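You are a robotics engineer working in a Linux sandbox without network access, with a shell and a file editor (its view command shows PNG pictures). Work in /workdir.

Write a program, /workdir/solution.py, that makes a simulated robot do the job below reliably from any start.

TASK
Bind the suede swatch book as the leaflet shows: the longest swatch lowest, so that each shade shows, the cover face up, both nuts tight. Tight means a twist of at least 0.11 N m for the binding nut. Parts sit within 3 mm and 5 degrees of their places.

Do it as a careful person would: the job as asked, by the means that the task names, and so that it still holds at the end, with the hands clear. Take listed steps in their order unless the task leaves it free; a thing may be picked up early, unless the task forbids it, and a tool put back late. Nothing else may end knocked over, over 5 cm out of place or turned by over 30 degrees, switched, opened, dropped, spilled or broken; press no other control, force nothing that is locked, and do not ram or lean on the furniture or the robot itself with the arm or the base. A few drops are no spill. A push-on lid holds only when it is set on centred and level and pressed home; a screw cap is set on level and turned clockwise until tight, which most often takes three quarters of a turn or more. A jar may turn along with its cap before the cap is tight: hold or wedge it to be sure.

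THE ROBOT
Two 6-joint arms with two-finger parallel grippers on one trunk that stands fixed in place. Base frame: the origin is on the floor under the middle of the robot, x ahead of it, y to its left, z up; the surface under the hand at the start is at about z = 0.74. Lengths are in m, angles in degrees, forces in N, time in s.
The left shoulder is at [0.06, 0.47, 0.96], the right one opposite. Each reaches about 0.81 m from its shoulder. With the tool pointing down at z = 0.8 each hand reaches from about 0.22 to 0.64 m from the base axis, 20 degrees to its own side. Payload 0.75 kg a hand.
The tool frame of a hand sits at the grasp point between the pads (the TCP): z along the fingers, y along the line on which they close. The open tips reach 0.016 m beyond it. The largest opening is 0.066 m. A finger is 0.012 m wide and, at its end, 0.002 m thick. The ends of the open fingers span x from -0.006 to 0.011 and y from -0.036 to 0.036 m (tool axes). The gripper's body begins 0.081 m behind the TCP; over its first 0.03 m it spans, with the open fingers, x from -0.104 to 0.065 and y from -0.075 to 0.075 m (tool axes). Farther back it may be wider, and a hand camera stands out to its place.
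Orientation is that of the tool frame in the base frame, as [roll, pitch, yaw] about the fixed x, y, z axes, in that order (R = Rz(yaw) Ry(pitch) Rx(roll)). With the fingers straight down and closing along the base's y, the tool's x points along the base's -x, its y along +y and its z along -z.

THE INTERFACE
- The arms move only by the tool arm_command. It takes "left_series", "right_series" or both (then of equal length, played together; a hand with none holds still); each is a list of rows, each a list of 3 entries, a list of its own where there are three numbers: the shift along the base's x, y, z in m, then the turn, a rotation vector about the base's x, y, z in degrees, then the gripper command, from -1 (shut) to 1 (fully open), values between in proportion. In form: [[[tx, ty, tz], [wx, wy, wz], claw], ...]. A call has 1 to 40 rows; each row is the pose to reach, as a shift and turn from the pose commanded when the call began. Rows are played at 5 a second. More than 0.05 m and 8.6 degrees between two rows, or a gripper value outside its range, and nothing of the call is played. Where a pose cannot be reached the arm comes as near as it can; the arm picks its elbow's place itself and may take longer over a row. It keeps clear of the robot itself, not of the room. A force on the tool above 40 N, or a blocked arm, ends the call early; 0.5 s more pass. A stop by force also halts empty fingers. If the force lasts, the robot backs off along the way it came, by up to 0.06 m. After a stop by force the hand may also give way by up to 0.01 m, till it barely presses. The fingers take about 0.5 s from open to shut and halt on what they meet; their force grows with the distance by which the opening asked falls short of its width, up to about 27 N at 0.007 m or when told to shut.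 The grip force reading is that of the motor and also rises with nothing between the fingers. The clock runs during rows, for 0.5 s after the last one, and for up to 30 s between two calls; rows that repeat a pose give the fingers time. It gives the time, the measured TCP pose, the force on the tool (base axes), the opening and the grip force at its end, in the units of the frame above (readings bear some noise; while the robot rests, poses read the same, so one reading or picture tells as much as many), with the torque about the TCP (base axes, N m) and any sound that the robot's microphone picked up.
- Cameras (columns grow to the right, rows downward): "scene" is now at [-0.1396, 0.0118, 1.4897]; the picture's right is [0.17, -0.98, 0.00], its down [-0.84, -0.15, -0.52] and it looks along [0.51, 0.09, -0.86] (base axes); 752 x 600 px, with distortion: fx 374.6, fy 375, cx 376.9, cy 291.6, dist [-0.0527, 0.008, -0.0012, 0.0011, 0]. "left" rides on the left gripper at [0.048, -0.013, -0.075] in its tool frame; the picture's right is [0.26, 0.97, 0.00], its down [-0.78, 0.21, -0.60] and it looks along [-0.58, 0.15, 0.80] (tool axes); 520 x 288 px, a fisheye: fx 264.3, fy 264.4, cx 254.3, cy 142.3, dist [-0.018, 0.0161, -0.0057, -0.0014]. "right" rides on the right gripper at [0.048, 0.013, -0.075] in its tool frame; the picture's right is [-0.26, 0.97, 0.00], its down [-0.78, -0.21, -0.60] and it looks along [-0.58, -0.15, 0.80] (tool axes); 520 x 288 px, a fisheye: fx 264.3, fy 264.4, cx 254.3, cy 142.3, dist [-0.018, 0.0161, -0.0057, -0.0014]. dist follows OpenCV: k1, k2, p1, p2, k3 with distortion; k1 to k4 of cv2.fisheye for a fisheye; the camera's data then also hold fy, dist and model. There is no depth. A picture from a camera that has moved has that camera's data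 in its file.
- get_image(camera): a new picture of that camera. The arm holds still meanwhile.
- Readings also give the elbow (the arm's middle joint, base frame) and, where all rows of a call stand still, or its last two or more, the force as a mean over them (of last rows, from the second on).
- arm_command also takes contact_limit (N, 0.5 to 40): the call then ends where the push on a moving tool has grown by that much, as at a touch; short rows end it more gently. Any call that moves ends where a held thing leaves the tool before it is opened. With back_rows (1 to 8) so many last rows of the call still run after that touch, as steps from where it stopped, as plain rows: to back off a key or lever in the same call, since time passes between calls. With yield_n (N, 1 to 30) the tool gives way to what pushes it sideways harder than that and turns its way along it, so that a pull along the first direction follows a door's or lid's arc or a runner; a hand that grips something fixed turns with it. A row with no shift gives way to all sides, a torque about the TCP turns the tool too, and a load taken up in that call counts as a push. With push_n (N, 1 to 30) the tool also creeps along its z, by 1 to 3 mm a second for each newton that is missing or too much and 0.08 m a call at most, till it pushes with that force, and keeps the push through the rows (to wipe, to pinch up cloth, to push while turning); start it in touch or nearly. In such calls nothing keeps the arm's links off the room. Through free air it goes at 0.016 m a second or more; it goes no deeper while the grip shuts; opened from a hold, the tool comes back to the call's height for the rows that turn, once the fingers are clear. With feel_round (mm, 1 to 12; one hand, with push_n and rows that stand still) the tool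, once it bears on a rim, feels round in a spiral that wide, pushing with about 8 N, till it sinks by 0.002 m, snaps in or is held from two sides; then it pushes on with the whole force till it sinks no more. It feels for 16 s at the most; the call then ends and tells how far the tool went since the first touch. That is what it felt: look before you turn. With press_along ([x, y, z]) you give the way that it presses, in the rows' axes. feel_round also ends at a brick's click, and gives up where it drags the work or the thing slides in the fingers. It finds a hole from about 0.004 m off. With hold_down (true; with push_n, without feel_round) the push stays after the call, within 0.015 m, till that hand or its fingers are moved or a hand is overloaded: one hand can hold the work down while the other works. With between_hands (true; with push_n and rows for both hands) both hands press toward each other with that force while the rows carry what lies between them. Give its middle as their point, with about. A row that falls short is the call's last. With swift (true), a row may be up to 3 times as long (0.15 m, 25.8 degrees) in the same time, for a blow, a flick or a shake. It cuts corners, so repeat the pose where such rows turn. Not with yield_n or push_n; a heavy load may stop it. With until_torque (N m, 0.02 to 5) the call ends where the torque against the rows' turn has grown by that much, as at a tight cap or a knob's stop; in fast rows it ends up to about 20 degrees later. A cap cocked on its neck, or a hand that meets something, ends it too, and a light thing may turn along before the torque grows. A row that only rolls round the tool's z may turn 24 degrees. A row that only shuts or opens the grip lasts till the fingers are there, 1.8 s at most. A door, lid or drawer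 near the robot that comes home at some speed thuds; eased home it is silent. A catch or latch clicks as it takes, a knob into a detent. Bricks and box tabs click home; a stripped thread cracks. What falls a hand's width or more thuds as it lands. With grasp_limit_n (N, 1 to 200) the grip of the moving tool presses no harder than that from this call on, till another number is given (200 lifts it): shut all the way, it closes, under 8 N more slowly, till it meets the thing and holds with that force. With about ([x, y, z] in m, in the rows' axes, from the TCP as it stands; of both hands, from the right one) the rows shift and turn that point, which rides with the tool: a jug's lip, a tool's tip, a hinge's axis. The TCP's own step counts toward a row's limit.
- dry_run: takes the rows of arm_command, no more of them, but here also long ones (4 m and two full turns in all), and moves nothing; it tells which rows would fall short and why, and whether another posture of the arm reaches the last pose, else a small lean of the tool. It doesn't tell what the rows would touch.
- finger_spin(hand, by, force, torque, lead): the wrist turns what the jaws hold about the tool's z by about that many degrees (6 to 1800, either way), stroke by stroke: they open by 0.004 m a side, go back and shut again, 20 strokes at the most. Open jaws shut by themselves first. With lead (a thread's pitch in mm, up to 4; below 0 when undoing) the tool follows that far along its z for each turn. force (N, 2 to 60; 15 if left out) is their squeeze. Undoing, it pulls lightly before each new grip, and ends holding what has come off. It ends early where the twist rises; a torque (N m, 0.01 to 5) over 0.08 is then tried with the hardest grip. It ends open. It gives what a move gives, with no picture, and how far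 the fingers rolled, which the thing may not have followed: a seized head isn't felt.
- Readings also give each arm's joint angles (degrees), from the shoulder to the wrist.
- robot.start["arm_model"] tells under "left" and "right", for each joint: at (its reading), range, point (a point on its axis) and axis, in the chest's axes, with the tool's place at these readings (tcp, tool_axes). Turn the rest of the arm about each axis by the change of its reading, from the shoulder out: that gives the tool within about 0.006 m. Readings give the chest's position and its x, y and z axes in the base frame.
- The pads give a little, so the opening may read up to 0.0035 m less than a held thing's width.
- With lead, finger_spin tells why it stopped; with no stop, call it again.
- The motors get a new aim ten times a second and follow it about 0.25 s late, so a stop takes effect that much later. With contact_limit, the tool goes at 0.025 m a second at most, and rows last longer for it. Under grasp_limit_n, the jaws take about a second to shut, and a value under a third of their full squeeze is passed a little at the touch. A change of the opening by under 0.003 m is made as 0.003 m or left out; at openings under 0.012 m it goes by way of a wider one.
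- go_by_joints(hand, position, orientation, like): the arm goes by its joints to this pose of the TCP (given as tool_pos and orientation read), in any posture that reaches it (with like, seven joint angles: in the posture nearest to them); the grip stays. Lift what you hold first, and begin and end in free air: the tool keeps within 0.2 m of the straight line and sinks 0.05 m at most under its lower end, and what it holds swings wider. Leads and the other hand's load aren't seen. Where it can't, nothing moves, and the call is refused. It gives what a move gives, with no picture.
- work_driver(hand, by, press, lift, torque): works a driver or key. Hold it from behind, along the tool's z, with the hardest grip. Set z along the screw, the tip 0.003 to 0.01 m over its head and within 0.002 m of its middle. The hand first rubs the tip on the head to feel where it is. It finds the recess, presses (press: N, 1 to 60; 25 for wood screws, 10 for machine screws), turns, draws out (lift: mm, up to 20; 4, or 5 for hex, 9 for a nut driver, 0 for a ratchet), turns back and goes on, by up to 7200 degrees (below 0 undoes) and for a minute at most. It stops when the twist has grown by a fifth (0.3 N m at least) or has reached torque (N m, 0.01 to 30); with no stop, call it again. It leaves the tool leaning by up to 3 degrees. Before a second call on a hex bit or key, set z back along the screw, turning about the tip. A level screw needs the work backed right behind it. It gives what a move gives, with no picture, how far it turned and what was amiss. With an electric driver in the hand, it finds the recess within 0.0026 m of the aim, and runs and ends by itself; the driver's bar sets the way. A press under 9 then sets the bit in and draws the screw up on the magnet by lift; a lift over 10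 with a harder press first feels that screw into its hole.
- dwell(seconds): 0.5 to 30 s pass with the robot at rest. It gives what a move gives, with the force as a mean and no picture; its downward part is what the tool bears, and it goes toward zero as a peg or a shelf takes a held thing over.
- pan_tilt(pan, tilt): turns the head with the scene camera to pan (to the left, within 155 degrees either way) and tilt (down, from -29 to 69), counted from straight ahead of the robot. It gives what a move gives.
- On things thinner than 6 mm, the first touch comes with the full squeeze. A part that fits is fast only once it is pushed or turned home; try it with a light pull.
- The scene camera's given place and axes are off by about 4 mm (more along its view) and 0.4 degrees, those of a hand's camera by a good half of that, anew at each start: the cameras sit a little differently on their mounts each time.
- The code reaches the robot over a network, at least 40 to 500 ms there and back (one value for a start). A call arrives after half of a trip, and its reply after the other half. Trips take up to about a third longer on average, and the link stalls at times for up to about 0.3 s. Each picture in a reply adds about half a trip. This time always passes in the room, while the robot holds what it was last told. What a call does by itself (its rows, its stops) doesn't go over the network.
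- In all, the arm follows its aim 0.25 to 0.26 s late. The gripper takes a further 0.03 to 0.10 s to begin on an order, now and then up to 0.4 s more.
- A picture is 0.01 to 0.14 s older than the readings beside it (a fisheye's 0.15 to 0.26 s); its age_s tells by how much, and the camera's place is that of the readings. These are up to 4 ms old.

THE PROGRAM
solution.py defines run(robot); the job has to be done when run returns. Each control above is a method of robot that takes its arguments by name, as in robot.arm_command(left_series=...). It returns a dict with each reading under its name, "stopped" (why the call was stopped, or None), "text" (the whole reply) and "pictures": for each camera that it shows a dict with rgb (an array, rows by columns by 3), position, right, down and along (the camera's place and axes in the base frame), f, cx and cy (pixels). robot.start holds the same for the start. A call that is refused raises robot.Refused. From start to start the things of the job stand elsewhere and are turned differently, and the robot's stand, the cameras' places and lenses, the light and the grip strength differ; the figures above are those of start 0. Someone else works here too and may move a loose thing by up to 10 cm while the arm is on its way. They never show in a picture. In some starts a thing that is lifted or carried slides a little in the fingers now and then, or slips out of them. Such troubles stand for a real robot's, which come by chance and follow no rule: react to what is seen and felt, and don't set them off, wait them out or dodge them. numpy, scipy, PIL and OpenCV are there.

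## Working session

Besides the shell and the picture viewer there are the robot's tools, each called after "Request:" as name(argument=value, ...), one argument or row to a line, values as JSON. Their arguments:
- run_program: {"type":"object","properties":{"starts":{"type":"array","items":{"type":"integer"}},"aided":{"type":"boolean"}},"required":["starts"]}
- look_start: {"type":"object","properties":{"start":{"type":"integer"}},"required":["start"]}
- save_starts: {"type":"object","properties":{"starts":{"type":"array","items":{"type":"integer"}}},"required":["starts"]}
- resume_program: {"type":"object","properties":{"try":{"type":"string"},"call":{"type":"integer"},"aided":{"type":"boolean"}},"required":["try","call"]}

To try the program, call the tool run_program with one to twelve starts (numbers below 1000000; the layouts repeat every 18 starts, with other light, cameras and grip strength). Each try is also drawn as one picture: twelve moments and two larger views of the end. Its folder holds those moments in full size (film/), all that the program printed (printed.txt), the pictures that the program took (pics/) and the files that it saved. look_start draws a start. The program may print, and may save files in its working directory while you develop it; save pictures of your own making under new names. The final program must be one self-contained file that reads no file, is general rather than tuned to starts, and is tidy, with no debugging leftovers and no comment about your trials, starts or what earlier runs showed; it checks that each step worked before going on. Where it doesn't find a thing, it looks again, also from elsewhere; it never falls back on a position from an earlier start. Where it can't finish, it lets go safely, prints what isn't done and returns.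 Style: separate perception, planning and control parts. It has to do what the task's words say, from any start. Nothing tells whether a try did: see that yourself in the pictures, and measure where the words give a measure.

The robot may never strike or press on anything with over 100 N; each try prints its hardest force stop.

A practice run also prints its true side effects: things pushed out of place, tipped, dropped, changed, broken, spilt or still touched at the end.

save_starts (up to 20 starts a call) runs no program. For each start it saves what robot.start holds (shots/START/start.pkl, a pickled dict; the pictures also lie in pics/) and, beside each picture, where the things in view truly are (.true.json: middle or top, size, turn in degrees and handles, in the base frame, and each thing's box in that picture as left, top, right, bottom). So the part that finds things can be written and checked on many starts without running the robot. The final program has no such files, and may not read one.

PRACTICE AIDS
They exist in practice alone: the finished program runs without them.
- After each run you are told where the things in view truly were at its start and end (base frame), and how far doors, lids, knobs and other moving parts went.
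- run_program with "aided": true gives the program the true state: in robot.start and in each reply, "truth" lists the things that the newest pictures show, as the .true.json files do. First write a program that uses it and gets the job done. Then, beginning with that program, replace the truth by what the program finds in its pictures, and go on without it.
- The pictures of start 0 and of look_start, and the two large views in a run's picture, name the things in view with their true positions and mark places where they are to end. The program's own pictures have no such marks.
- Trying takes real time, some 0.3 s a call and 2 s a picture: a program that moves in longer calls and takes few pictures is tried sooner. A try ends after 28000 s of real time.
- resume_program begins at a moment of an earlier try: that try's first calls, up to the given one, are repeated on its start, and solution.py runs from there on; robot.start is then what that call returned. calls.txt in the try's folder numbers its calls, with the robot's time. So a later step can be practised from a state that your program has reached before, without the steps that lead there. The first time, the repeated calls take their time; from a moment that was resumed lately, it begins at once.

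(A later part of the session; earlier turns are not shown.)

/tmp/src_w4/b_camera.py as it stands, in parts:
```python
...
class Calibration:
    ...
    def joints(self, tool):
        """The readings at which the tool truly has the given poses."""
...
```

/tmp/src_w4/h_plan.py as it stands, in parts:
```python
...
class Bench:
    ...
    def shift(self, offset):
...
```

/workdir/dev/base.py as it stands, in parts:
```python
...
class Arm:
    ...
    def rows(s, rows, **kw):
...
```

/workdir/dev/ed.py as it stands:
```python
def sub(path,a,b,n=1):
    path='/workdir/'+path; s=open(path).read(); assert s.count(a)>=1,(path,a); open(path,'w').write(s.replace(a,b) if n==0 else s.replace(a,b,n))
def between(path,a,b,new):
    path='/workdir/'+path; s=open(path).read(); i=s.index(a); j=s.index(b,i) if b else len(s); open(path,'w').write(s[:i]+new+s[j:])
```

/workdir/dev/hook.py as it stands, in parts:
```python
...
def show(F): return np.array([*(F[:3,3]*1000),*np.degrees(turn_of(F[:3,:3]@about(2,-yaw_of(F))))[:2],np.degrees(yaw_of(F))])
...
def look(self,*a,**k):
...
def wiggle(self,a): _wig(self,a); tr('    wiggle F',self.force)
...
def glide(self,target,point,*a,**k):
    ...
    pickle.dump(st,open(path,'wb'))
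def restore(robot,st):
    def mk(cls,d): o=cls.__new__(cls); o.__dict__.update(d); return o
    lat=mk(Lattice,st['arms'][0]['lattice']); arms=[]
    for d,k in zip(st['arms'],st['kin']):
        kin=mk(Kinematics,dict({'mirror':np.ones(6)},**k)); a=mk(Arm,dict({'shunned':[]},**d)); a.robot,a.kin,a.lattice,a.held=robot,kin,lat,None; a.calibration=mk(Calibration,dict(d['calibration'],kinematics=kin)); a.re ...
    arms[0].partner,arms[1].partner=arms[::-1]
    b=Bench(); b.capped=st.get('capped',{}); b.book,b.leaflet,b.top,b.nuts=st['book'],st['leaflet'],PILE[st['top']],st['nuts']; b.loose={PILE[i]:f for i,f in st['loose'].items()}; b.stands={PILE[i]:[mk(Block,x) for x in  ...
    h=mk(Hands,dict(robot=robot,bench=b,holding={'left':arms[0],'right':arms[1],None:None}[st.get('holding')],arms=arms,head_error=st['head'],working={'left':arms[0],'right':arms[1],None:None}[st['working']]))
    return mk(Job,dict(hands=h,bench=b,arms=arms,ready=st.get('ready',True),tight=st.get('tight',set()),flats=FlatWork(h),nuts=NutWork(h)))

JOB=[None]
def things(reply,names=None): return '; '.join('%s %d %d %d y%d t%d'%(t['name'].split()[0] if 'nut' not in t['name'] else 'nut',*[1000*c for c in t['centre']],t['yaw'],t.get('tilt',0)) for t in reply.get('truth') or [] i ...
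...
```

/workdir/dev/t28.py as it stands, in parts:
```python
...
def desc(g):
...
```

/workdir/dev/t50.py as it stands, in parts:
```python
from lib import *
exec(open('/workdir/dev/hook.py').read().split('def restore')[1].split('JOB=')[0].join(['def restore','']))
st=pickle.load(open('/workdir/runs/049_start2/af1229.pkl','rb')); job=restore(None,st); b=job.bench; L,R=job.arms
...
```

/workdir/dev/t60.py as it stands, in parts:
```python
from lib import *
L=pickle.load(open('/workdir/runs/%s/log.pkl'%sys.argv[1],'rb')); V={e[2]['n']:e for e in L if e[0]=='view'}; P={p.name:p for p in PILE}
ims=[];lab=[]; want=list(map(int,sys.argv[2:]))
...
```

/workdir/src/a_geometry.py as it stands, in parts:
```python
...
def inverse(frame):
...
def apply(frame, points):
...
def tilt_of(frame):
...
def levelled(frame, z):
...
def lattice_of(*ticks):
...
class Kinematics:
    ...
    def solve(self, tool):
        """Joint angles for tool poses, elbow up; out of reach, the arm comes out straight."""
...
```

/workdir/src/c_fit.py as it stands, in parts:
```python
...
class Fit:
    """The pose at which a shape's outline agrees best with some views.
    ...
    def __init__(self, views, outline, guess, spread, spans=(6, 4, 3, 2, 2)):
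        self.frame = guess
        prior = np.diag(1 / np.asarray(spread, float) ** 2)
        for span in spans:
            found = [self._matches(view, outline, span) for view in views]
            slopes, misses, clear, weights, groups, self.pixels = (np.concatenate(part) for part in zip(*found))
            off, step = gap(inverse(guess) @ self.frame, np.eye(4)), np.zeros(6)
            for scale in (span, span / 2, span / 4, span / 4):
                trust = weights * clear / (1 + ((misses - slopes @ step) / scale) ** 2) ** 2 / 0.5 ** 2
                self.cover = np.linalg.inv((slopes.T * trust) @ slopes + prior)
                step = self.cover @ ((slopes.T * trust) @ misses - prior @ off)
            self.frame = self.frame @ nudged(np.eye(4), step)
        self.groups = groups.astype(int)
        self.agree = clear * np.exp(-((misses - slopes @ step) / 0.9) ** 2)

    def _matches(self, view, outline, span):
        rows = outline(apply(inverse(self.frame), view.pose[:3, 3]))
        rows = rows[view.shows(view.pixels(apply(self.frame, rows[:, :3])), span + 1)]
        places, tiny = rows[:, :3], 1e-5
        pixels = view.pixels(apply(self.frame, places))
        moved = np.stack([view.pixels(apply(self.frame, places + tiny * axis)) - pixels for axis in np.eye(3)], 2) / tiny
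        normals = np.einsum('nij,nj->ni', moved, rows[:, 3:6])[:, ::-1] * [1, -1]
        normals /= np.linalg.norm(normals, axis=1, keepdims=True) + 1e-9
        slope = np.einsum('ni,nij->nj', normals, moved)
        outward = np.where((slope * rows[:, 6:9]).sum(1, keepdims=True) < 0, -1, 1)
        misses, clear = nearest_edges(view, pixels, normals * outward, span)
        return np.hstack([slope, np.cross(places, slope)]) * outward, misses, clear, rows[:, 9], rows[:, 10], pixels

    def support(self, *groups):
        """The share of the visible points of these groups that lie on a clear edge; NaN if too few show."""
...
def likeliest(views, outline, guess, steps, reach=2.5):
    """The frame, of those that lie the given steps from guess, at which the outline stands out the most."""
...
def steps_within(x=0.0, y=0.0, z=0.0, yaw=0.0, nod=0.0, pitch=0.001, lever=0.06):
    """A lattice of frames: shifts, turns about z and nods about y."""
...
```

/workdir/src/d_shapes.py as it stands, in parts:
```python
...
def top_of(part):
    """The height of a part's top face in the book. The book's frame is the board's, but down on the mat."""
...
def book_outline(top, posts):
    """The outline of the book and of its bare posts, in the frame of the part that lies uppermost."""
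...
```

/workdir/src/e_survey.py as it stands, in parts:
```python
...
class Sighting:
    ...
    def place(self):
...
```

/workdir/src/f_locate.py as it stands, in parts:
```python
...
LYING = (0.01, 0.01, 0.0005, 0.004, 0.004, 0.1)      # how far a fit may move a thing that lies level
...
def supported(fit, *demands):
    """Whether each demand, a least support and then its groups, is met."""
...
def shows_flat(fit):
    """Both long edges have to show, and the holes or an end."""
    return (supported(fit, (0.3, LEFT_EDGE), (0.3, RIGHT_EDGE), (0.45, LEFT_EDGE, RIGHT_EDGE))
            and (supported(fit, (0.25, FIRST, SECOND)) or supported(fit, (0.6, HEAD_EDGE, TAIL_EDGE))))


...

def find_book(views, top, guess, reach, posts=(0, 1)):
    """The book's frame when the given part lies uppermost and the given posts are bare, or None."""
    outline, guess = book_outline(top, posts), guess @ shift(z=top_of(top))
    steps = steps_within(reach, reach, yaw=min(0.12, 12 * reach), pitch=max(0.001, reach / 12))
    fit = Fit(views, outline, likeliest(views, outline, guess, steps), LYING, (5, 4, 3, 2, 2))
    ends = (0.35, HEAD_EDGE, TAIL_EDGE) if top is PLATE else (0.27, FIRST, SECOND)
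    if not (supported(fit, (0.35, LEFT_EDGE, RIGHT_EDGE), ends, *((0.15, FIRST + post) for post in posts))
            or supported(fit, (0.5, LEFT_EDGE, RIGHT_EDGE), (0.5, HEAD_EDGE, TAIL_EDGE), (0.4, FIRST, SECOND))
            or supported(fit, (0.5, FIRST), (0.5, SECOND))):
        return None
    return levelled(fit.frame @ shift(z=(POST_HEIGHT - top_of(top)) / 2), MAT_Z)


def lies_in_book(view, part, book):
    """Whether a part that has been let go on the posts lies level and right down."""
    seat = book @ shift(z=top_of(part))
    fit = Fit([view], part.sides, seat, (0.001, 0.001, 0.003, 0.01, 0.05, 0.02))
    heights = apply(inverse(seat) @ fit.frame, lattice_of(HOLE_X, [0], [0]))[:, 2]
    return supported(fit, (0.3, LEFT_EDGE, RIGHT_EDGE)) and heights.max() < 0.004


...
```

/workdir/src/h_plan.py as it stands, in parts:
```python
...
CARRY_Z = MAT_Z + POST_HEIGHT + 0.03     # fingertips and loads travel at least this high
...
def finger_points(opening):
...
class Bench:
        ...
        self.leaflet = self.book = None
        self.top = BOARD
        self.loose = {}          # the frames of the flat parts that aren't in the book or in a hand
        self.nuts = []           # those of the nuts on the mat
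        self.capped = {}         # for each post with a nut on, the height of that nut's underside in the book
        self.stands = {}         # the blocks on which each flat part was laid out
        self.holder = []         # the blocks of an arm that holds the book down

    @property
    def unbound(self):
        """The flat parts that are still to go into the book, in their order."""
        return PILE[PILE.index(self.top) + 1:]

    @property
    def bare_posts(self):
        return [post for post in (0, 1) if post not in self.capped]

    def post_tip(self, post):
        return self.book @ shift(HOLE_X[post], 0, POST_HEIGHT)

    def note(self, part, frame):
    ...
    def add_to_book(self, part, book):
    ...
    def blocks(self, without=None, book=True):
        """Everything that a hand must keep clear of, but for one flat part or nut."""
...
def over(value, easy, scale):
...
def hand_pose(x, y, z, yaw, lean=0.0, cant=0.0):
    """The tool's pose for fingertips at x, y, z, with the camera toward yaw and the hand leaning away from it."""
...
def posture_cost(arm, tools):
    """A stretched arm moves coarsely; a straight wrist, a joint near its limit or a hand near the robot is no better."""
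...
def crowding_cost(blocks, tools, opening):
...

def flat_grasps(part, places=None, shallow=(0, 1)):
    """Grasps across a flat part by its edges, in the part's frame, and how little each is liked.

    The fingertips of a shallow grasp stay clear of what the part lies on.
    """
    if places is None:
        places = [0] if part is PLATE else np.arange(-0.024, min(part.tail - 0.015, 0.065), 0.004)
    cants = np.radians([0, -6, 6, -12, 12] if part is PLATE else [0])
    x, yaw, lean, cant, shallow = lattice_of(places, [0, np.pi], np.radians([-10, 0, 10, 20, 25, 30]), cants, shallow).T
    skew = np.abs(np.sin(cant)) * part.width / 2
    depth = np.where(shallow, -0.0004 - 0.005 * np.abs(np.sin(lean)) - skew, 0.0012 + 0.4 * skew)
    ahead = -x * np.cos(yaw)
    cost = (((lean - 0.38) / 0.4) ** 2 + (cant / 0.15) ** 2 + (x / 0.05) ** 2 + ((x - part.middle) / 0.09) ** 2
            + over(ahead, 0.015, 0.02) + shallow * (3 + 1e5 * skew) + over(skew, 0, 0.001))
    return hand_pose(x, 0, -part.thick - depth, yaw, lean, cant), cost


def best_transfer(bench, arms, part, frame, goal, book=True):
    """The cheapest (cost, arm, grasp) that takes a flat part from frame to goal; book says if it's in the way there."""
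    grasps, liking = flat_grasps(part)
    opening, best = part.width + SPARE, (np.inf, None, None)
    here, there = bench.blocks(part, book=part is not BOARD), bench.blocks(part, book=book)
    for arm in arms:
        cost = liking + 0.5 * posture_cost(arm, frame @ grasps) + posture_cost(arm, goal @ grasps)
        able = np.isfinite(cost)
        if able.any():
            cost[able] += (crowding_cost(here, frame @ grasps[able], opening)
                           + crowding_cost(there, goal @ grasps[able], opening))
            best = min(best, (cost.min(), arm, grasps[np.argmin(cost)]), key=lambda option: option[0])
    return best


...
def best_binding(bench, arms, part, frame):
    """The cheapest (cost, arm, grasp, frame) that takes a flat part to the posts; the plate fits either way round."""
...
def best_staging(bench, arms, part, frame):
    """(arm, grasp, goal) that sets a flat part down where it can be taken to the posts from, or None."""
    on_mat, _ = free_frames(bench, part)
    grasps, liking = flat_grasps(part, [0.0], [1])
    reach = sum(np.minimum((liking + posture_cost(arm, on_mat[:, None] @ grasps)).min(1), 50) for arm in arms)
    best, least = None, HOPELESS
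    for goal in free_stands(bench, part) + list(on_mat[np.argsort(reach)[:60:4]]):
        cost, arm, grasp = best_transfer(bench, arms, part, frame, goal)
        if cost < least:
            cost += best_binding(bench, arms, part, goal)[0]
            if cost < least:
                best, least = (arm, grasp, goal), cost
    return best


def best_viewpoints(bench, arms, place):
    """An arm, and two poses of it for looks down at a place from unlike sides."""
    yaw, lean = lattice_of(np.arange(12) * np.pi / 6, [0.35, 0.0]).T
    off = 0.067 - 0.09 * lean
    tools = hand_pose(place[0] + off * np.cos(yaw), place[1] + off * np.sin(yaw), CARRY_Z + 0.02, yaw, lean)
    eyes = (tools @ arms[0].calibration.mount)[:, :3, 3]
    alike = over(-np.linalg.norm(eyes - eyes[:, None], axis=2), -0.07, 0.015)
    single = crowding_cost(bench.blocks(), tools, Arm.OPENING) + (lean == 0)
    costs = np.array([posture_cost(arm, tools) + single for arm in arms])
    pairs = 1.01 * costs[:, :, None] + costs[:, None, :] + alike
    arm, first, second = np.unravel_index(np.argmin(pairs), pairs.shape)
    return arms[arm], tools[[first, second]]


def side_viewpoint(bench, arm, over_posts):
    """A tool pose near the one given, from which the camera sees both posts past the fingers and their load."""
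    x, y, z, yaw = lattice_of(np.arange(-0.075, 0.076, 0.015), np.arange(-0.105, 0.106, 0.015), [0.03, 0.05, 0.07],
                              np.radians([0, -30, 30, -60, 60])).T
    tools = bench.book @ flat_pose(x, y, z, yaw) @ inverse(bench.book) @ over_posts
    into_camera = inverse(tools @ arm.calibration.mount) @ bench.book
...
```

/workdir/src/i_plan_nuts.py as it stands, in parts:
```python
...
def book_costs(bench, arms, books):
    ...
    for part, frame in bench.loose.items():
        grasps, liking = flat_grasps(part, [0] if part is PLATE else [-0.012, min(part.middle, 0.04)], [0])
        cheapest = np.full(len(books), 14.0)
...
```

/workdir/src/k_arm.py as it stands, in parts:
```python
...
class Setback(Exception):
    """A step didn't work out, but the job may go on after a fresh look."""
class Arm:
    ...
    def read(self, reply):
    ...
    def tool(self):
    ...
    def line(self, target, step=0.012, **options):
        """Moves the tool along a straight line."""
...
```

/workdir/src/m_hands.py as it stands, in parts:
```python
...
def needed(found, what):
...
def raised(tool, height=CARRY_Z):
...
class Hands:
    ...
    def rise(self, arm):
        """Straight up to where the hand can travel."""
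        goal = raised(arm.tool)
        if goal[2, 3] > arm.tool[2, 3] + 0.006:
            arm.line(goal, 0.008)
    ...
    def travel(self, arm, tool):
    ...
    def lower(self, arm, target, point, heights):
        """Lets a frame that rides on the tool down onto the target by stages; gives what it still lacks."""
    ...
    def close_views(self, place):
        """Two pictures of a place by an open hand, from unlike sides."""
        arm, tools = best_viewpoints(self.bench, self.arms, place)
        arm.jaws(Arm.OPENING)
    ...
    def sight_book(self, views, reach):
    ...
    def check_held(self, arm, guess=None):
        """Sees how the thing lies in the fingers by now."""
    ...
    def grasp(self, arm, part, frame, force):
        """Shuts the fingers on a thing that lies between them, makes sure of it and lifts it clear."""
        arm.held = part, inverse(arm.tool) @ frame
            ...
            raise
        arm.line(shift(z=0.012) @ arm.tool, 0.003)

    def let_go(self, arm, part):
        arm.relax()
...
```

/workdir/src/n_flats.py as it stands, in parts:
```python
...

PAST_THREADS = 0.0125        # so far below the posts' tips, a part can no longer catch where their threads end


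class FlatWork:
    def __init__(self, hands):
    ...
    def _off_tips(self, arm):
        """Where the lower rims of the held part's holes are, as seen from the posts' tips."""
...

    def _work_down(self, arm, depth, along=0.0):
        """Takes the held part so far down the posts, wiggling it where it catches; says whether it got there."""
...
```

```bash
cd /workdir/dev; cat > st.py <<'E'
from lib import *
src=open('/workdir/dev/hook.py').read()
exec(src[src.index('def restore'):src.index('JOB=[None]')])
def load(path):
    job=restore(None,pickle.load(open('/workdir/runs/'+path,'rb')))
    return job,job.bench,job.arms
E
cat > t61.py <<'E'
from st import *
job,b,arms=load('055_start13/st_bindblue.pkl')
k=arms[0].kin; print(k.upper,k.fore,k.hand,np.degrees(k.crook),k.shoulder,np.degrees(k.range))
for a in arms: print(np.degrees(a.calibration.values[:6]),a.calibration.values[12:]*1000)
print('leaflet',show(b.leaflet))
for part,frame in b.loose.items():
  for arm in arms:
    print(part.name,arm.side,show(frame)[[0,1,5]])
    for cant in (0,6,12):
      out=[]
      for lean in (0,20,30,40,50):
        x,yaw,c,s=lattice_of([0] if part is PLATE else np.arange(-0.024,part.tail-0.015,0.004),[0,np.pi],[-1,1],[-1,1]).T
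        T=frame@hand_pose(x,0,-0.004,yaw,s*np.radians(lean),c*np.radians(cant)); j=arm.calibration.joints(T)
        r=np.linalg.norm((inverse(arm.calibration.stand)@T)[:,:3,3]-k.hand*T[:,:3,2]-arm.kin.shoulder,axis=1); i=np.argmin(r+1e-4*(s<0))
        out.append('%d: %.3f w%3d'%(lean,r[i],np.degrees(j[i,4])))
      if float(out[-1].split()[1])<.65: print('   cant',cant,*out,sep='  ')
E
python t61.py
```

```text
0.30581097102622073 0.30002394904407215 0.19974050665801366 11.230702414033523 [ 0.06  0.47  0.96] [[-175.00  175.00]
 [-104.00   70.00]
 [   2.00  178.00]
 [-175.00  175.00]
 [-105.00  126.00]
 [-175.00  175.00]]
[-0.27  0.22 -0.67  4.45 -0.42  1.78] [-5.00  3.50 -0.57 16.46]
[ 0.82  0.40  0.49 -7.76  1.41  2.64] [-13.57   7.52   2.24  19.22]
leaflet [ 654.67  166.00  740.01    0.00    0.00    2.31]
blue swatch left [572.92   3.50 -88.71]
   cant  0  0: 0.687 w 91  20: 0.639 w 78  30: 0.620 w 72  40: 0.604 w 66  50: 0.593 w 56
   cant  6  0: 0.670 w 86  20: 0.623 w 73  30: 0.604 w 64  40: 0.590 w 52  50: 0.581 w 49
   cant  12  0: 0.654 w 82  20: 0.607 w 68  30: 0.589 w 49  40: 0.576 w 43  50: 0.569 w 42
blue swatch right [572.92   3.50 -88.71]
   cant  0  0: 0.653 w 89  20: 0.614 w 78  30: 0.598 w 64  40: 0.586 w 57  50: 0.579 w 55
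   cant  6  0: 0.634 w 84  20: 0.595 w 62  30: 0.581 w 52  40: 0.571 w 48  50: 0.566 w 49
   cant  12  0: 0.617 w 79  20: 0.577 w 49  30: 0.564 w 42  40: 0.556 w 41  50: 0.554 w 44
grey swatch left [506.82 452.62 -74.01]
   cant  0  0: 0.452 w 49  20: 0.437 w 47  30: 0.435 w 50  40: 0.435 w 55  50: 0.438 w 59
   cant  6  0: 0.430 w 40  20: 0.416 w 39  30: 0.415 w 43  40: 0.418 w 49  50: 0.423 w 56
   cant  12  0: 0.409 w 31  20: 0.395 w 31  30: 0.396 w 37  40: 0.400 w 45  50: 0.409 w 53
grey swatch right [506.82 452.62 -74.01]
front cover left [423.18 -12.28 -89.37]
   cant  0  0: 0.593 w 79  20: 0.536 w 48  30: 0.512 w 39  40: 0.493 w 35  50: 0.479 w 37
   cant  6  0: 0.579 w 70  20: 0.522 w 41  30: 0.499 w 31  40: 0.480 w 28  50: 0.468 w 33
   cant  12  0: 0.566 w 63  20: 0.509 w 33  30: 0.486 w 23  40: 0.469 w 22  50: 0.458 w 30
front cover right [423.18 -12.28 -89.37]
   cant  0  0: 0.550 w 64  20: 0.499 w 41  30: 0.478 w 35  40: 0.462 w 34  50: 0.452 w 39
   cant  6  0: 0.534 w 57  20: 0.483 w 33  30: 0.463 w 27  40: 0.448 w 28  50: 0.440 w 35
   cant  12  0: 0.520 w 50  20: 0.468 w 25  30: 0.449 w 19  40: 0.435 w 23  50: 0.429 w 32
binding plate left [595.66 167.67 -93.16]
   cant  0  0: 0.626 w 91  20: 0.597 w 74  30: 0.587 w 68  40: 0.580 w 66  50: 0.576 w 67
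   cant  6  0: 0.606 w 86  20: 0.577 w 61  30: 0.568 w 57  40: 0.563 w 57  50: 0.562 w 60
   cant  12  0: 0.587 w 65  20: 0.558 w 49  30: 0.550 w 48  40: 0.547 w 50  50: 0.548 w 55
binding plate right [595.66 167.67 -93.16]
```

View /workdir/shots/13/pics/000_scene.png

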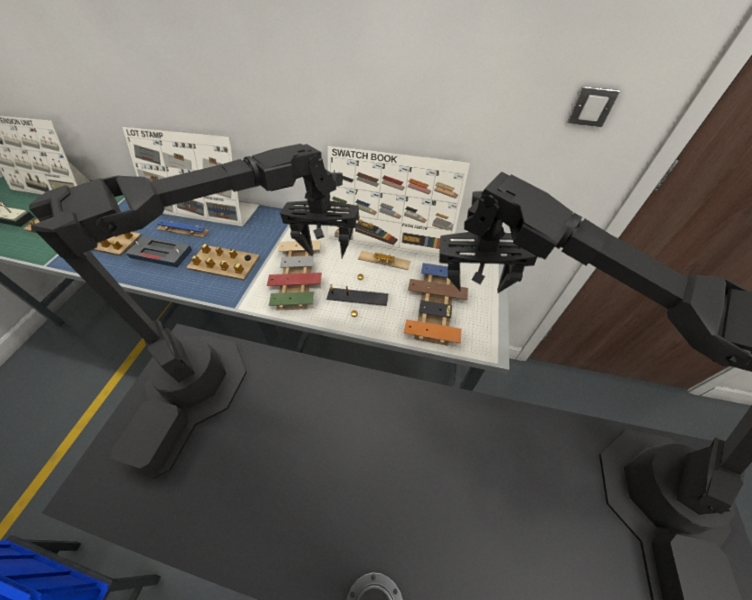

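View /workdir/runs/055_start16/film.png

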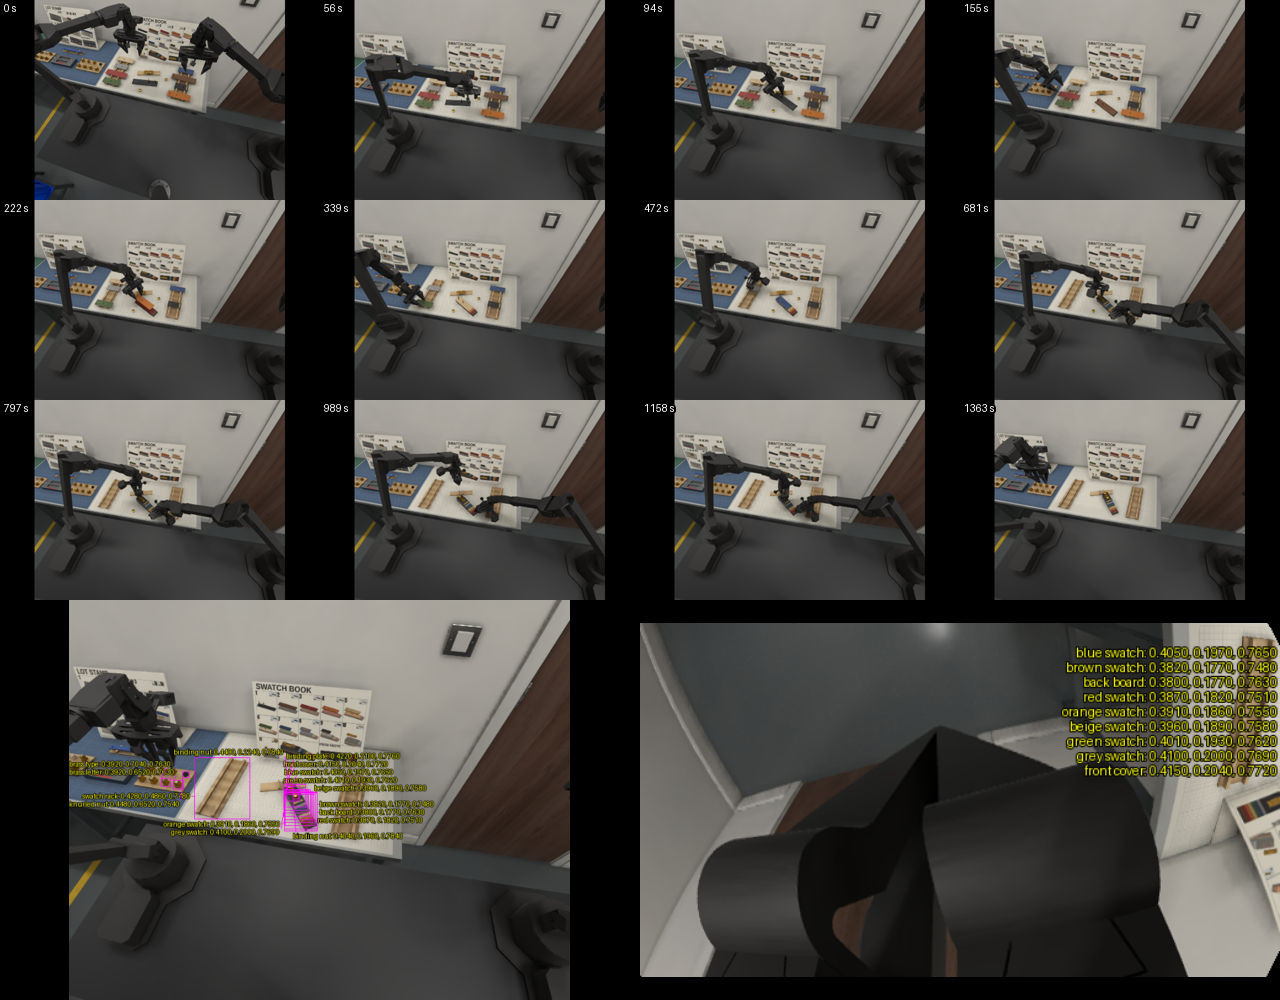

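```bash
cd /workdir/dev; cat > e1.py <<'E'
from ed import *
# find_book acceptance
between('src/f_locate.py',"def find_book(","def lies_in_book",'''def shows_book(fit, posts):
    """Both posts have to show, or the long edges with a post or an end; no bare post in sight may be missing."""
    if any(fit.support(FIRST + post) < 0.12 for post in posts):
        return False
    return supported(fit, (0.5, FIRST), (0.5, SECOND)) or (
        supported(fit, (0.35, LEFT_EDGE, RIGHT_EDGE))
        and (supported(fit, (0.27, FIRST, SECOND)) or supported(fit, (0.4, HEAD_EDGE, TAIL_EDGE))))


def find_book(views, top, guess, reach, posts=(0, 1)):
    """The book's frame when the given part lies uppermost and the given posts are bare, or None."""
    outline, guess = book_outline(top, posts), guess @ shift(z=top_of(top))
    steps = steps_within(reach, reach, yaw=min(0.12, 12 * reach), pitch=max(0.001, reach / 12))
    fit = Fit(views, outline, likeliest(views, outline, guess, steps), LYING, (5, 4, 3, 2, 2))
    midway_up = fit.frame @ shift(z=(POST_HEIGHT - top_of(top)) / 2)
    return levelled(midway_up, MAT_Z) if shows_book(fit, posts) else None


''')
sub('src/f_locate.py',"supported(fit, (0.6, HEAD_EDGE, TAIL_EDGE))","supported(fit, (0.45, HEAD_EDGE, TAIL_EDGE))")
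# grasps
between('src/h_plan.py',"def flat_grasps(","def best_transfer",'''def flat_grasps(part, places=None, shallow=(0, 1), cants=(0, -6, 6)):
    """Grasps across a flat part by its edges, in the part's frame, and how little each is liked.

    The fingertips of a shallow grasp stay clear of what the part lies on. Those that hold the plate
    may reach only a little below it, for they come down on the cover.
    """
    if part is PLATE:
        places, cants = [0], (0, -6, 6, -12, 12)
    elif places is None:
        places = np.arange(-0.024, min(part.tail - 0.015, 0.065), 0.004)
    leans = np.radians([-10, 0, 10, 20, 25, 30, 35])
    x, yaw, lean, cant, shallow = lattice_of(places, [0, np.pi], leans, np.radians(cants), shallow).T
    skew, corner = np.abs(np.sin(cant)) * part.width / 2, 0.005 * np.abs(np.sin(lean))
    depth = np.where(shallow, -0.0004 - corner, 0.0016 - corner if part is PLATE else 0.0012 + 0.4 * skew)
    cost = (((lean - 0.38) / 0.4) ** 2 + over(lean, 0.53, 0.05) + (cant / 0.15) ** 2 + over(skew, 0, 0.001)
            + (x / 0.05) ** 2 + ((x - part.middle) / 0.09) ** 2 + over(-x * np.cos(yaw), 0.015, 0.02) + 3 * shallow)
    able = (shallow == 0) | (cant == 0)
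    return hand_pose(x, 0, -part.thick - depth, yaw, lean, cant)[able], cost[able]


''')
sub('src/i_plan_nuts.py',"flat_grasps(part, [0] if part is PLATE else [-0.012, min(part.middle, 0.04)], [0])","flat_grasps(part, [-0.012, min(part.middle, 0.04)], [0], [0])")
between('src/h_plan.py',"def best_viewpoints(","def side_viewpoint",'''def best_viewpoints(bench, arms, place):
    """An arm, and two poses of it for looks down at a place from unlike sides; or None."""
    yaw, lean = lattice_of(np.arange(12) * np.pi / 6, [0.35, 0.0, -0.3]).T
    off = 0.067 - 0.09 * lean
    tools = hand_pose(place[0] + off * np.cos(yaw), place[1] + off * np.sin(yaw), CARRY_Z + 0.02, yaw, lean)
    eyes = (tools @ arms[0].calibration.mount)[:, :3, 3]
    alike = over(-np.linalg.norm(eyes - eyes[:, None], axis=2), -0.07, 0.015)
    single = crowding_cost(bench.blocks(), tools, Arm.OPENING) + over(-lean, -0.35, 0.3)
    costs = np.array([posture_cost(arm, tools) + single for arm in arms])
    pairs = 1.01 * costs[:, :, None] + costs[:, None, :] + alike
    arm, first, second = np.unravel_index(np.argmin(pairs), pairs.shape)
    return (arms[arm], tools[[first, second]]) if np.isfinite(pairs.min()) else None


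''')
sub('src/m_hands.py',"arm, tools = best_viewpoints(self.bench, self.arms, place)","arm, tools = needed(best_viewpoints(self.bench, self.arms, place), 'no hand gets near enough for a look')")
# slow lift moves into rise
sub('src/m_hands.py','''        """Straight up to where the hand can travel."""
        goal = raised(arm.tool)
''','''        """Straight up to where the hand can travel; what it holds is eased off its support."""
        goal = raised(arm.tool)
        if arm.held and goal[2, 3] > arm.tool[2, 3] + 0.018:
            arm.line(shift(z=0.012) @ arm.tool, 0.003)
''')
sub('src/m_hands.py','''between them, makes sure of it and lifts it clear."""''','''between them, and makes sure of it."""''')
sub('src/m_hands.py','''            raise
        arm.line(shift(z=0.012) @ arm.tool, 0.003)
''','''            raise
''')
between('src/n_flats.py',"PAST_THREADS =","class FlatWork",'''THREADS_END = 0.008          # so far below the posts' tips, a part may catch where their threads end
PAST_THREADS = 0.0125


''')
between('src/n_flats.py',"    def _work_down(",None,'''    def _on_posts(self, arm, least=0.001):
        """Whether the posts stand at least so far in both holes of the held part."""
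        holes = self._off_tips(arm)
        return holes[:, 2].max() < -least and np.linalg.norm(holes[:, :2], axis=1).max() < 0.012

    def _work_down(self, arm, depth, least, along=0.0):
        """Takes the held part so far down the posts, wiggling it where it catches; says whether it got there."""
        def lacking():
            return self._off_tips(arm)[:, 2].mean() + depth
        part, frame = arm.held
        arm.glide(self.bench.book @ shift(along, 0, POST_HEIGHT + part.thick - depth), frame, 0.002, learn=False)
        for angle in (2, 3):
            if lacking() > 0.002 or not self._on_posts(arm, least):
                arm.wiggle(np.radians(angle))
        self.hands.check_held(arm)
        return lacking() < 0.0033 and self._on_posts(arm, least)

    def _enter_posts(self, arm):
        """Lowers the part in the hand onto the posts; says whether they have gone into its holes."""
        part, frame = arm.held
        over_posts = self.bench.book @ shift(z=POST_HEIGHT + part.thick) @ inverse(frame)
        self.hands.travel(arm, side_viewpoint(self.bench, arm, over_posts))
        self.hands.sight_book([arm.look()], 0.012)
        tips = self.bench.book @ shift(z=POST_HEIGHT + part.thick)
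        arm.line(shift(z=0.02) @ tips @ inverse(frame), 0.008)
        frame = self.hands.check_held(arm)
        for attempt in range(5):
            if attempt or tilt_of(arm.tool @ frame) > np.radians(2):
                arm.line(shift(z=0.02) @ tips @ inverse(frame), 0.005)
            self.hands.lower(arm, tips, frame, (0.011, 0.006, 0.003))
            if np.linalg.norm(self._off_tips(arm)[:, :2], axis=1).max() < 0.001 + 0.0001 * attempt:
                break
        return self._work_down(arm, 0.0055, 0.001)

    def _slide_down(self, arm):
        """Takes a part that is on the posts as far down as the fingers can follow; says whether it got there."""
        part, frame = arm.held
        overhang = -min(0.0, apply(inverse(frame), finger_points(arm.width))[:, 2].min() + part.thick)
        depth = POST_HEIGHT - top_of(part) + part.thick - overhang - 0.0005
        if part is not PLATE:        # the fingers can pass beside the pile
            depth = max(depth, PAST_THREADS)
        stages = (PAST_THREADS, depth) if depth > PAST_THREADS + 0.004 else (depth,)
        return all(any(self._work_down(arm, stage, min(THREADS_END, stage - 0.002), along)
                       for along in (0, -0.0015, 0.0015)) for stage in stages)

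    def put_on_posts(self, arm):
        """Puts the part in the hand into the book. One that was taken where it had caught on the posts stays on them."""
        bench, (part, _) = self.bench, arm.held
        for attempt in range(4):
            if ((attempt == 0 and self._on_posts(arm)) or self._enter_posts(arm)) and self._slide_down(arm):
                break
        else:
            raise Setback('the %s does not go onto the posts' % part.name)
        self.hands.let_go(arm, part)
        bench.loose[part] = bench.book @ shift(z=top_of(part))
        self.hands.rise(arm)
        view = arm.look()
        book = find_book([view], part, bench.book, 0.008)
        if book is None or not lies_in_book(view, part, book):
            raise Setback('the %s is not seen in the book' % part.name)
        bench.add_to_book(part, book)
''')
sub('src/c_fit.py','''
    @property
    def doubt(self):
        return np.sqrt(np.diag(self.cover))
''','')
E
python e1.py; grep -n "cover" ../src/c_fit.py; cat > t62.py <<'E'
from st import *
from t28 import desc
import time
job,b,arms=load('055_start13/st_bindblue.pkl')
for part in list(b.unbound):
    t=time.time(); c,a,g,f=best_binding(b,arms,part,b.loose[part]); print(part.name,c,a and a.side,a and desc(g),'%.1fs'%(time.time()-t))
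    if c>15:
        t=time.time(); m=best_staging(b,arms,part,b.loose[part])
        if m: print('  stage',m[0].side,desc(m[1]),show(m[2]),best_transfer(b,arms,part,b.loose[part],m[2])[0],best_binding(b,arms,part,m[2])[0],'%.1fs'%(time.time()-t))
    v=best_viewpoints(b,arms,apply(b.loose[part],[part.middle,0,0])); print('  view',v and (v[0].side,[show(x) for x in v[1]]))
    b.add_to_book(part,b.book)
E
python t62.py; python t35.py
```

```text
68:                self.cover = np.linalg.inv((slopes.T * trust) @ slopes + prior)
69:                step = self.cover @ ((slopes.T * trust) @ misses - prior @ off)
blue swatch 25.933229300644353 right 64/h35c 0.0s
  stage right 64/h30c [500.00   1.16 759.20   0.00   0.00 -89.05] 18.523695309475016 1.9765541842506078 1.9s
  view ('right', [array([ 491.65,  -64.69,  852.95, -154.13,  -88.99, -150.00]), array([ 526.20,  -99.24,  852.95,  -88.99, -154.13, -120.00])])
grey swatch 0.028778477080902275 left 4/h20 0.3s
  view ('left', [array([ 523.67,  460.23,  849.69,   88.63,  153.50,   60.00]), array([ 498.24,  416.18,  849.69,   88.63,  153.50, -120.00])])
front cover 0.4601536363909094 left 0/t25 0.1s
  view ('right', [array([445.30,  -8.57, 849.69, 153.50,  88.63,  30.00]), array([ 392.13,  -75.23,  852.30,   90.00,  155.88, -120.00])])
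binding plate 5.1947843260769115 left 0/t20c 0.0s
  view ('left', [array([541.71, 198.82, 852.30, 155.88, -90.00, 150.00]), array([501.27, 167.67, 852.95, 177.98,  -0.00, 180.00])])
 0 R2:4/h25      L0:-4/h20     L1:-4/t25     L0:20/t10     L0:-20/h20    R1:16/h25     L0:4/h20      R2:12/h25     L1:0/t30   [ 342  100 -105] moved 2.0s
       | l c1.3 145..-154 lean29 nut(348,222) 0.1 0.1s | l c5.6 149..-10 lean41 nut(576,32) inf >l5.2 l29 (445,130) 2.6s
 1 R2:4/h25      L1:0/t25      L2:-16/t30    L0:24/t20     L1:20/t30     R1:16/h25     L0:8/t20      R1:16/h25     L2:0/t30   [ 390   76 -105] moved 1.6s
       | l c1.0 152..-147 lean29 nut(327,46) 0.0 0.1s | l c7.0 147..7 lean41 nut(301,-67) inf >r1.2 l14 (310,25) 1.6s
 2 L3:-20/t25    L0:-4/h20     L1:-4/t20     L1:-20/h20    L0:16/h20     R4:28/h30     L0:4/h20      L1:4/t30      L1:0/t20   [ 365  161 -102]  1.6s
       | l c0.7 150..-149 lean29 nut(438,128) 0.0 0.1s | l c5.4 145..-14 lean41 nut(613,-146) inf >r6.5 l29 (430,85) 2.0s
 3 R3:4/h30      L1:-4/h10     L2:-8/t20     L0:20/t10     L1:-16/h10    R7:16/h30     L0:4/t10      R2:16/h30     L2:0/t20   [382 103 -90]  1.5s
       | l c0.6 146..-153 lean29 nut(290,120) 0.0 0.1s | l c6.0 150..10 lean44 nut(396,402) 0.4 0.3s
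 4 R3:4/h25      L0:-4/h20     L2:-8/t10     L0:-16/h20    L2:16/h10     R1:20/h25     L0:4/h20      L2:0/t25      L2:0/t20   [ 342  124 -105] moved 2.0s
       | l c1.2 153..-146 lean29 nut(414,121) 0.0 0.1s | l c7.5 148..18 lean44 nut(407,165) 0.0 0.2s
 5 R2:4/h30      L0:0/t20      L1:-4/t20     L0:24/t20     L0:20/t20     R2:20/h25     L0:8/t20      R2:16/h25     L1:0/t30   [ 390  100 -105] moved 2.4s
       | l c0.9 150..-149 lean29 nut(345,205) 0.1 0.1s | l c6.2 145..-14 lean41 nut(478,29) inf >l2.1 l14 (460,130) 2.5s
 6 R1:-4/h10     L1:-4/h25     R1:28/t10     L2:-8/h20     L0:16/h20     R1:8/h10      L0:4/h25      R0:8/t10      L3:0/h30   [306 -56  75] moved 2.3s
       | r c0.6 146..-153 lean29 nut(652,275) inf >l6.0 l29 (370,-49) 1.4s | r c6.1 -24..-154 lean41 nut(479,177) inf >l2.9 l14 (370,-49) 1.5s
 7 R1:4/h25      L0:-4/h20     R3:24/h20     L1:-12/h10    L1:-20/h20    R1:16/h25     L0:4/h20      R1:16/h25     L1:0/t10   [318 100 -90] moved 2.7s
       | l c0.6 153..-146 lean29 nut(309,186) 0.2 0.1s | l c9.7 146..6 lean41 nut(580,150) inf >l2.0 l14 (475,175) 2.5s
 8 R1:4/h30      L0:-4/h20     R2:24/h30     L0:-16/h20    L0:16/h10     R2:20/h30     L0:4/h10      R1:16/h30     L2:0/t10   [306 100 -75] moved 2.3s
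       | l c0.6 150..-149 lean29 nut(479,229) 0.0 0.1s | l c8.1 152..22 lean41 nut(575,146) inf >l2.0 l14 (520,235) 2.4s
 9 R3:4/h30      L0:-4/h20     L1:-4/t30     L0:20/t10     L0:16/h20     R2:20/h25     L0:4/h20      R4:16/h25     L1:0/t30   [ 354  124 -105] moved 2.5s
       | l c1.1 152..-147 lean29 nut(285,111) 0.0 0.1s | l c5.7 146..-13 lean41 nut(565,98) inf >l2.9 l14 (475,175) 2.8s
10 L2:-16/t30    L0:-4/h20     L1:-4/t20     L0:24/t20     L0:16/h20     R3:20/h30     L0:4/h20      L1:0/t25      L0:0/t20   [ 378  136 -105] moved 2.0s
       | l c0.9 148..-151 lean29 nut(302,156) 0.1 0.1s | l c5.9 153..-16 lean41 nut(653,-171) inf >r6.8 l29 (295,100) 1.8s
11 L2:-8/t30     L0:-4/h20     L1:-4/t20     L0:20/h20     L0:16/h20     R3:20/h25     L0:4/h20      L2:0/t30      L0:0/t20   [ 342  136 -105] moved 2.4s
       | l c1.1 152..-147 lean29 nut(372,17) 133.1 >l1.1 l0 (385,85) 1.9s | l c5.9 147..-12 lean41 nut(513,85) inf >l1.5 l14 (445,130) 2.1s
12 R1:4/h30      L1:-4/h20     R2:24/h30     L0:-16/h20    L1:-20/h25    R1:16/h30     L0:4/h10      R1:16/h30     L1:0/t10   [306 100 -75] moved 3.1s
       | l c0.6 150..-149 lean29 nut(416,4) 117.0 >l1.4 l14 (385,85) 2.4s | l c8.1 152..22 lean41 nut(615,-169) inf >r5.3 l14 (385,40) 2.8s
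13 L1:-8/t25     L0:-4/h20     L0:-4/t20     L0:24/t20     L0:16/h20     ---           L0:4/h20      L0:0/t25      L5:0/t20c  [ 438  208 -105] moved 1.6s
       | l c1.5 146..-153 lean29 nut(372,202) 0.0 0.0s | l c5.6 152..-17 lean44 nut(512,222) 0.0 0.1s
14 R1:0/h30      L0:-4/h20     R2:24/h30     L0:-16/h20    L1:16/h10     R2:20/h30     L0:4/h10      R1:16/h30     L3:0/t10   [306 100 -75] moved 1.9s
       | l c0.6 150..-149 lean29 nut(443,230) 0.0 0.1s | l c8.0 152..22 lean44 nut(470,49) inf >l1.3 l14 (415,100) 2.2s
15 R4:36/h25     L0:-4/h20     L1:-4/t25     L0:20/h20     L0:16/h20     R3:24/h30     L0:4/h20      R4:16/h30     L4:0/t10c  [ 366  148 -105] moved 2.7s
       | l c0.9 148..-151 lean29 nut(619,421) 0.9 0.1s | l c6.5 153..-16 lean41 nut(612,-188) inf >r6.0 l29 (415,85) 2.4s
16 L1:8/t30      L0:0/t20      L1:-4/t10     L0:20/h20     L0:20/t25     L12:-24/t25c  L0:4/h20      L0:0/t20      L0:0/h20   [ 378  244 -120] moved 1.7s
       | l c1.6 151..-147 lean29 nut(303,275) 0.6 0.0s | l c5.9 148..-21 lean41 nut(439,124) 18.3 >l0.4 l0 (430,175) 2.2s
17 R3:4/h30      L0:0/t25      L1:-4/t30     L0:24/t20     L1:20/t30     R2:20/h25     L0:8/t20      R2:16/h25     L4:0/t20c  [ 390  100 -105] moved 2.5s
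       | l c0.9 150..-149 lean29 nut(296,63) 0.0 0.1s | l c7.2 145..15 lean44 nut(332,189) 0.1 0.3s
```

```bash
cd /workdir/dev; cat > e2.py <<'E'
from ed import *
sub('src/h_plan.py',"shallow=(0, 1), cants=(0, -6, 6)):","shallow=(0, 1), cants=(0,)):")
sub('src/i_plan_nuts.py',"[0], [0])","[0])")
sub('src/h_plan.py',"def best_transfer(bench, arms, part, frame, goal, book=True):","def best_transfer(bench, arms, part, frame, goal, book=True, cants=(0,)):")
sub('src/h_plan.py',"    grasps, liking = flat_grasps(part)\n","    grasps, liking = flat_grasps(part, cants=cants)\n")
sub('src/h_plan.py',"best_transfer(bench, arms, part, frame, goal)\n","best_transfer(bench, arms, part, frame, goal, cants=(0, -6, 6))\n")
sub('src/c_fit.py',"self.cover = np.linalg.inv((slopes.T * trust) @ slopes + prior)\n                step = self.cover @ ((slopes.T * trust) @ misses - prior @ off)","step = np.linalg.solve((slopes.T * trust) @ slopes + prior, (slopes.T * trust) @ misses - prior @ off)")
sub('src/c_fit.py',"slopes, misses, clear, weights, groups, self.pixels = ","slopes, misses, clear, weights, groups = ")
sub('src/c_fit.py',"rows[:, 9], rows[:, 10], pixels\n","rows[:, 9], rows[:, 10]\n")
E
python e2.py; grep -n "\.pixels\b[^(]" ../src/*.py; python t62.py | grep -v view; cd ..; dev/mk.sh dev/none.py; python dev/chk.py
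```

```text
blue swatch inf None None 0.0s
  stage right 64/h30c [500.00   1.16 759.20   0.00   0.00 -89.05] inf 1.9765541842506078 1.8s
grey swatch 0.028778477080902275 left 4/h20 0.1s
front cover 0.4601536363909094 left 0/t25 0.0s
binding plate 5.1947843260769115 left 0/t20c 0.0s
unused sg
unused restore
checked
```

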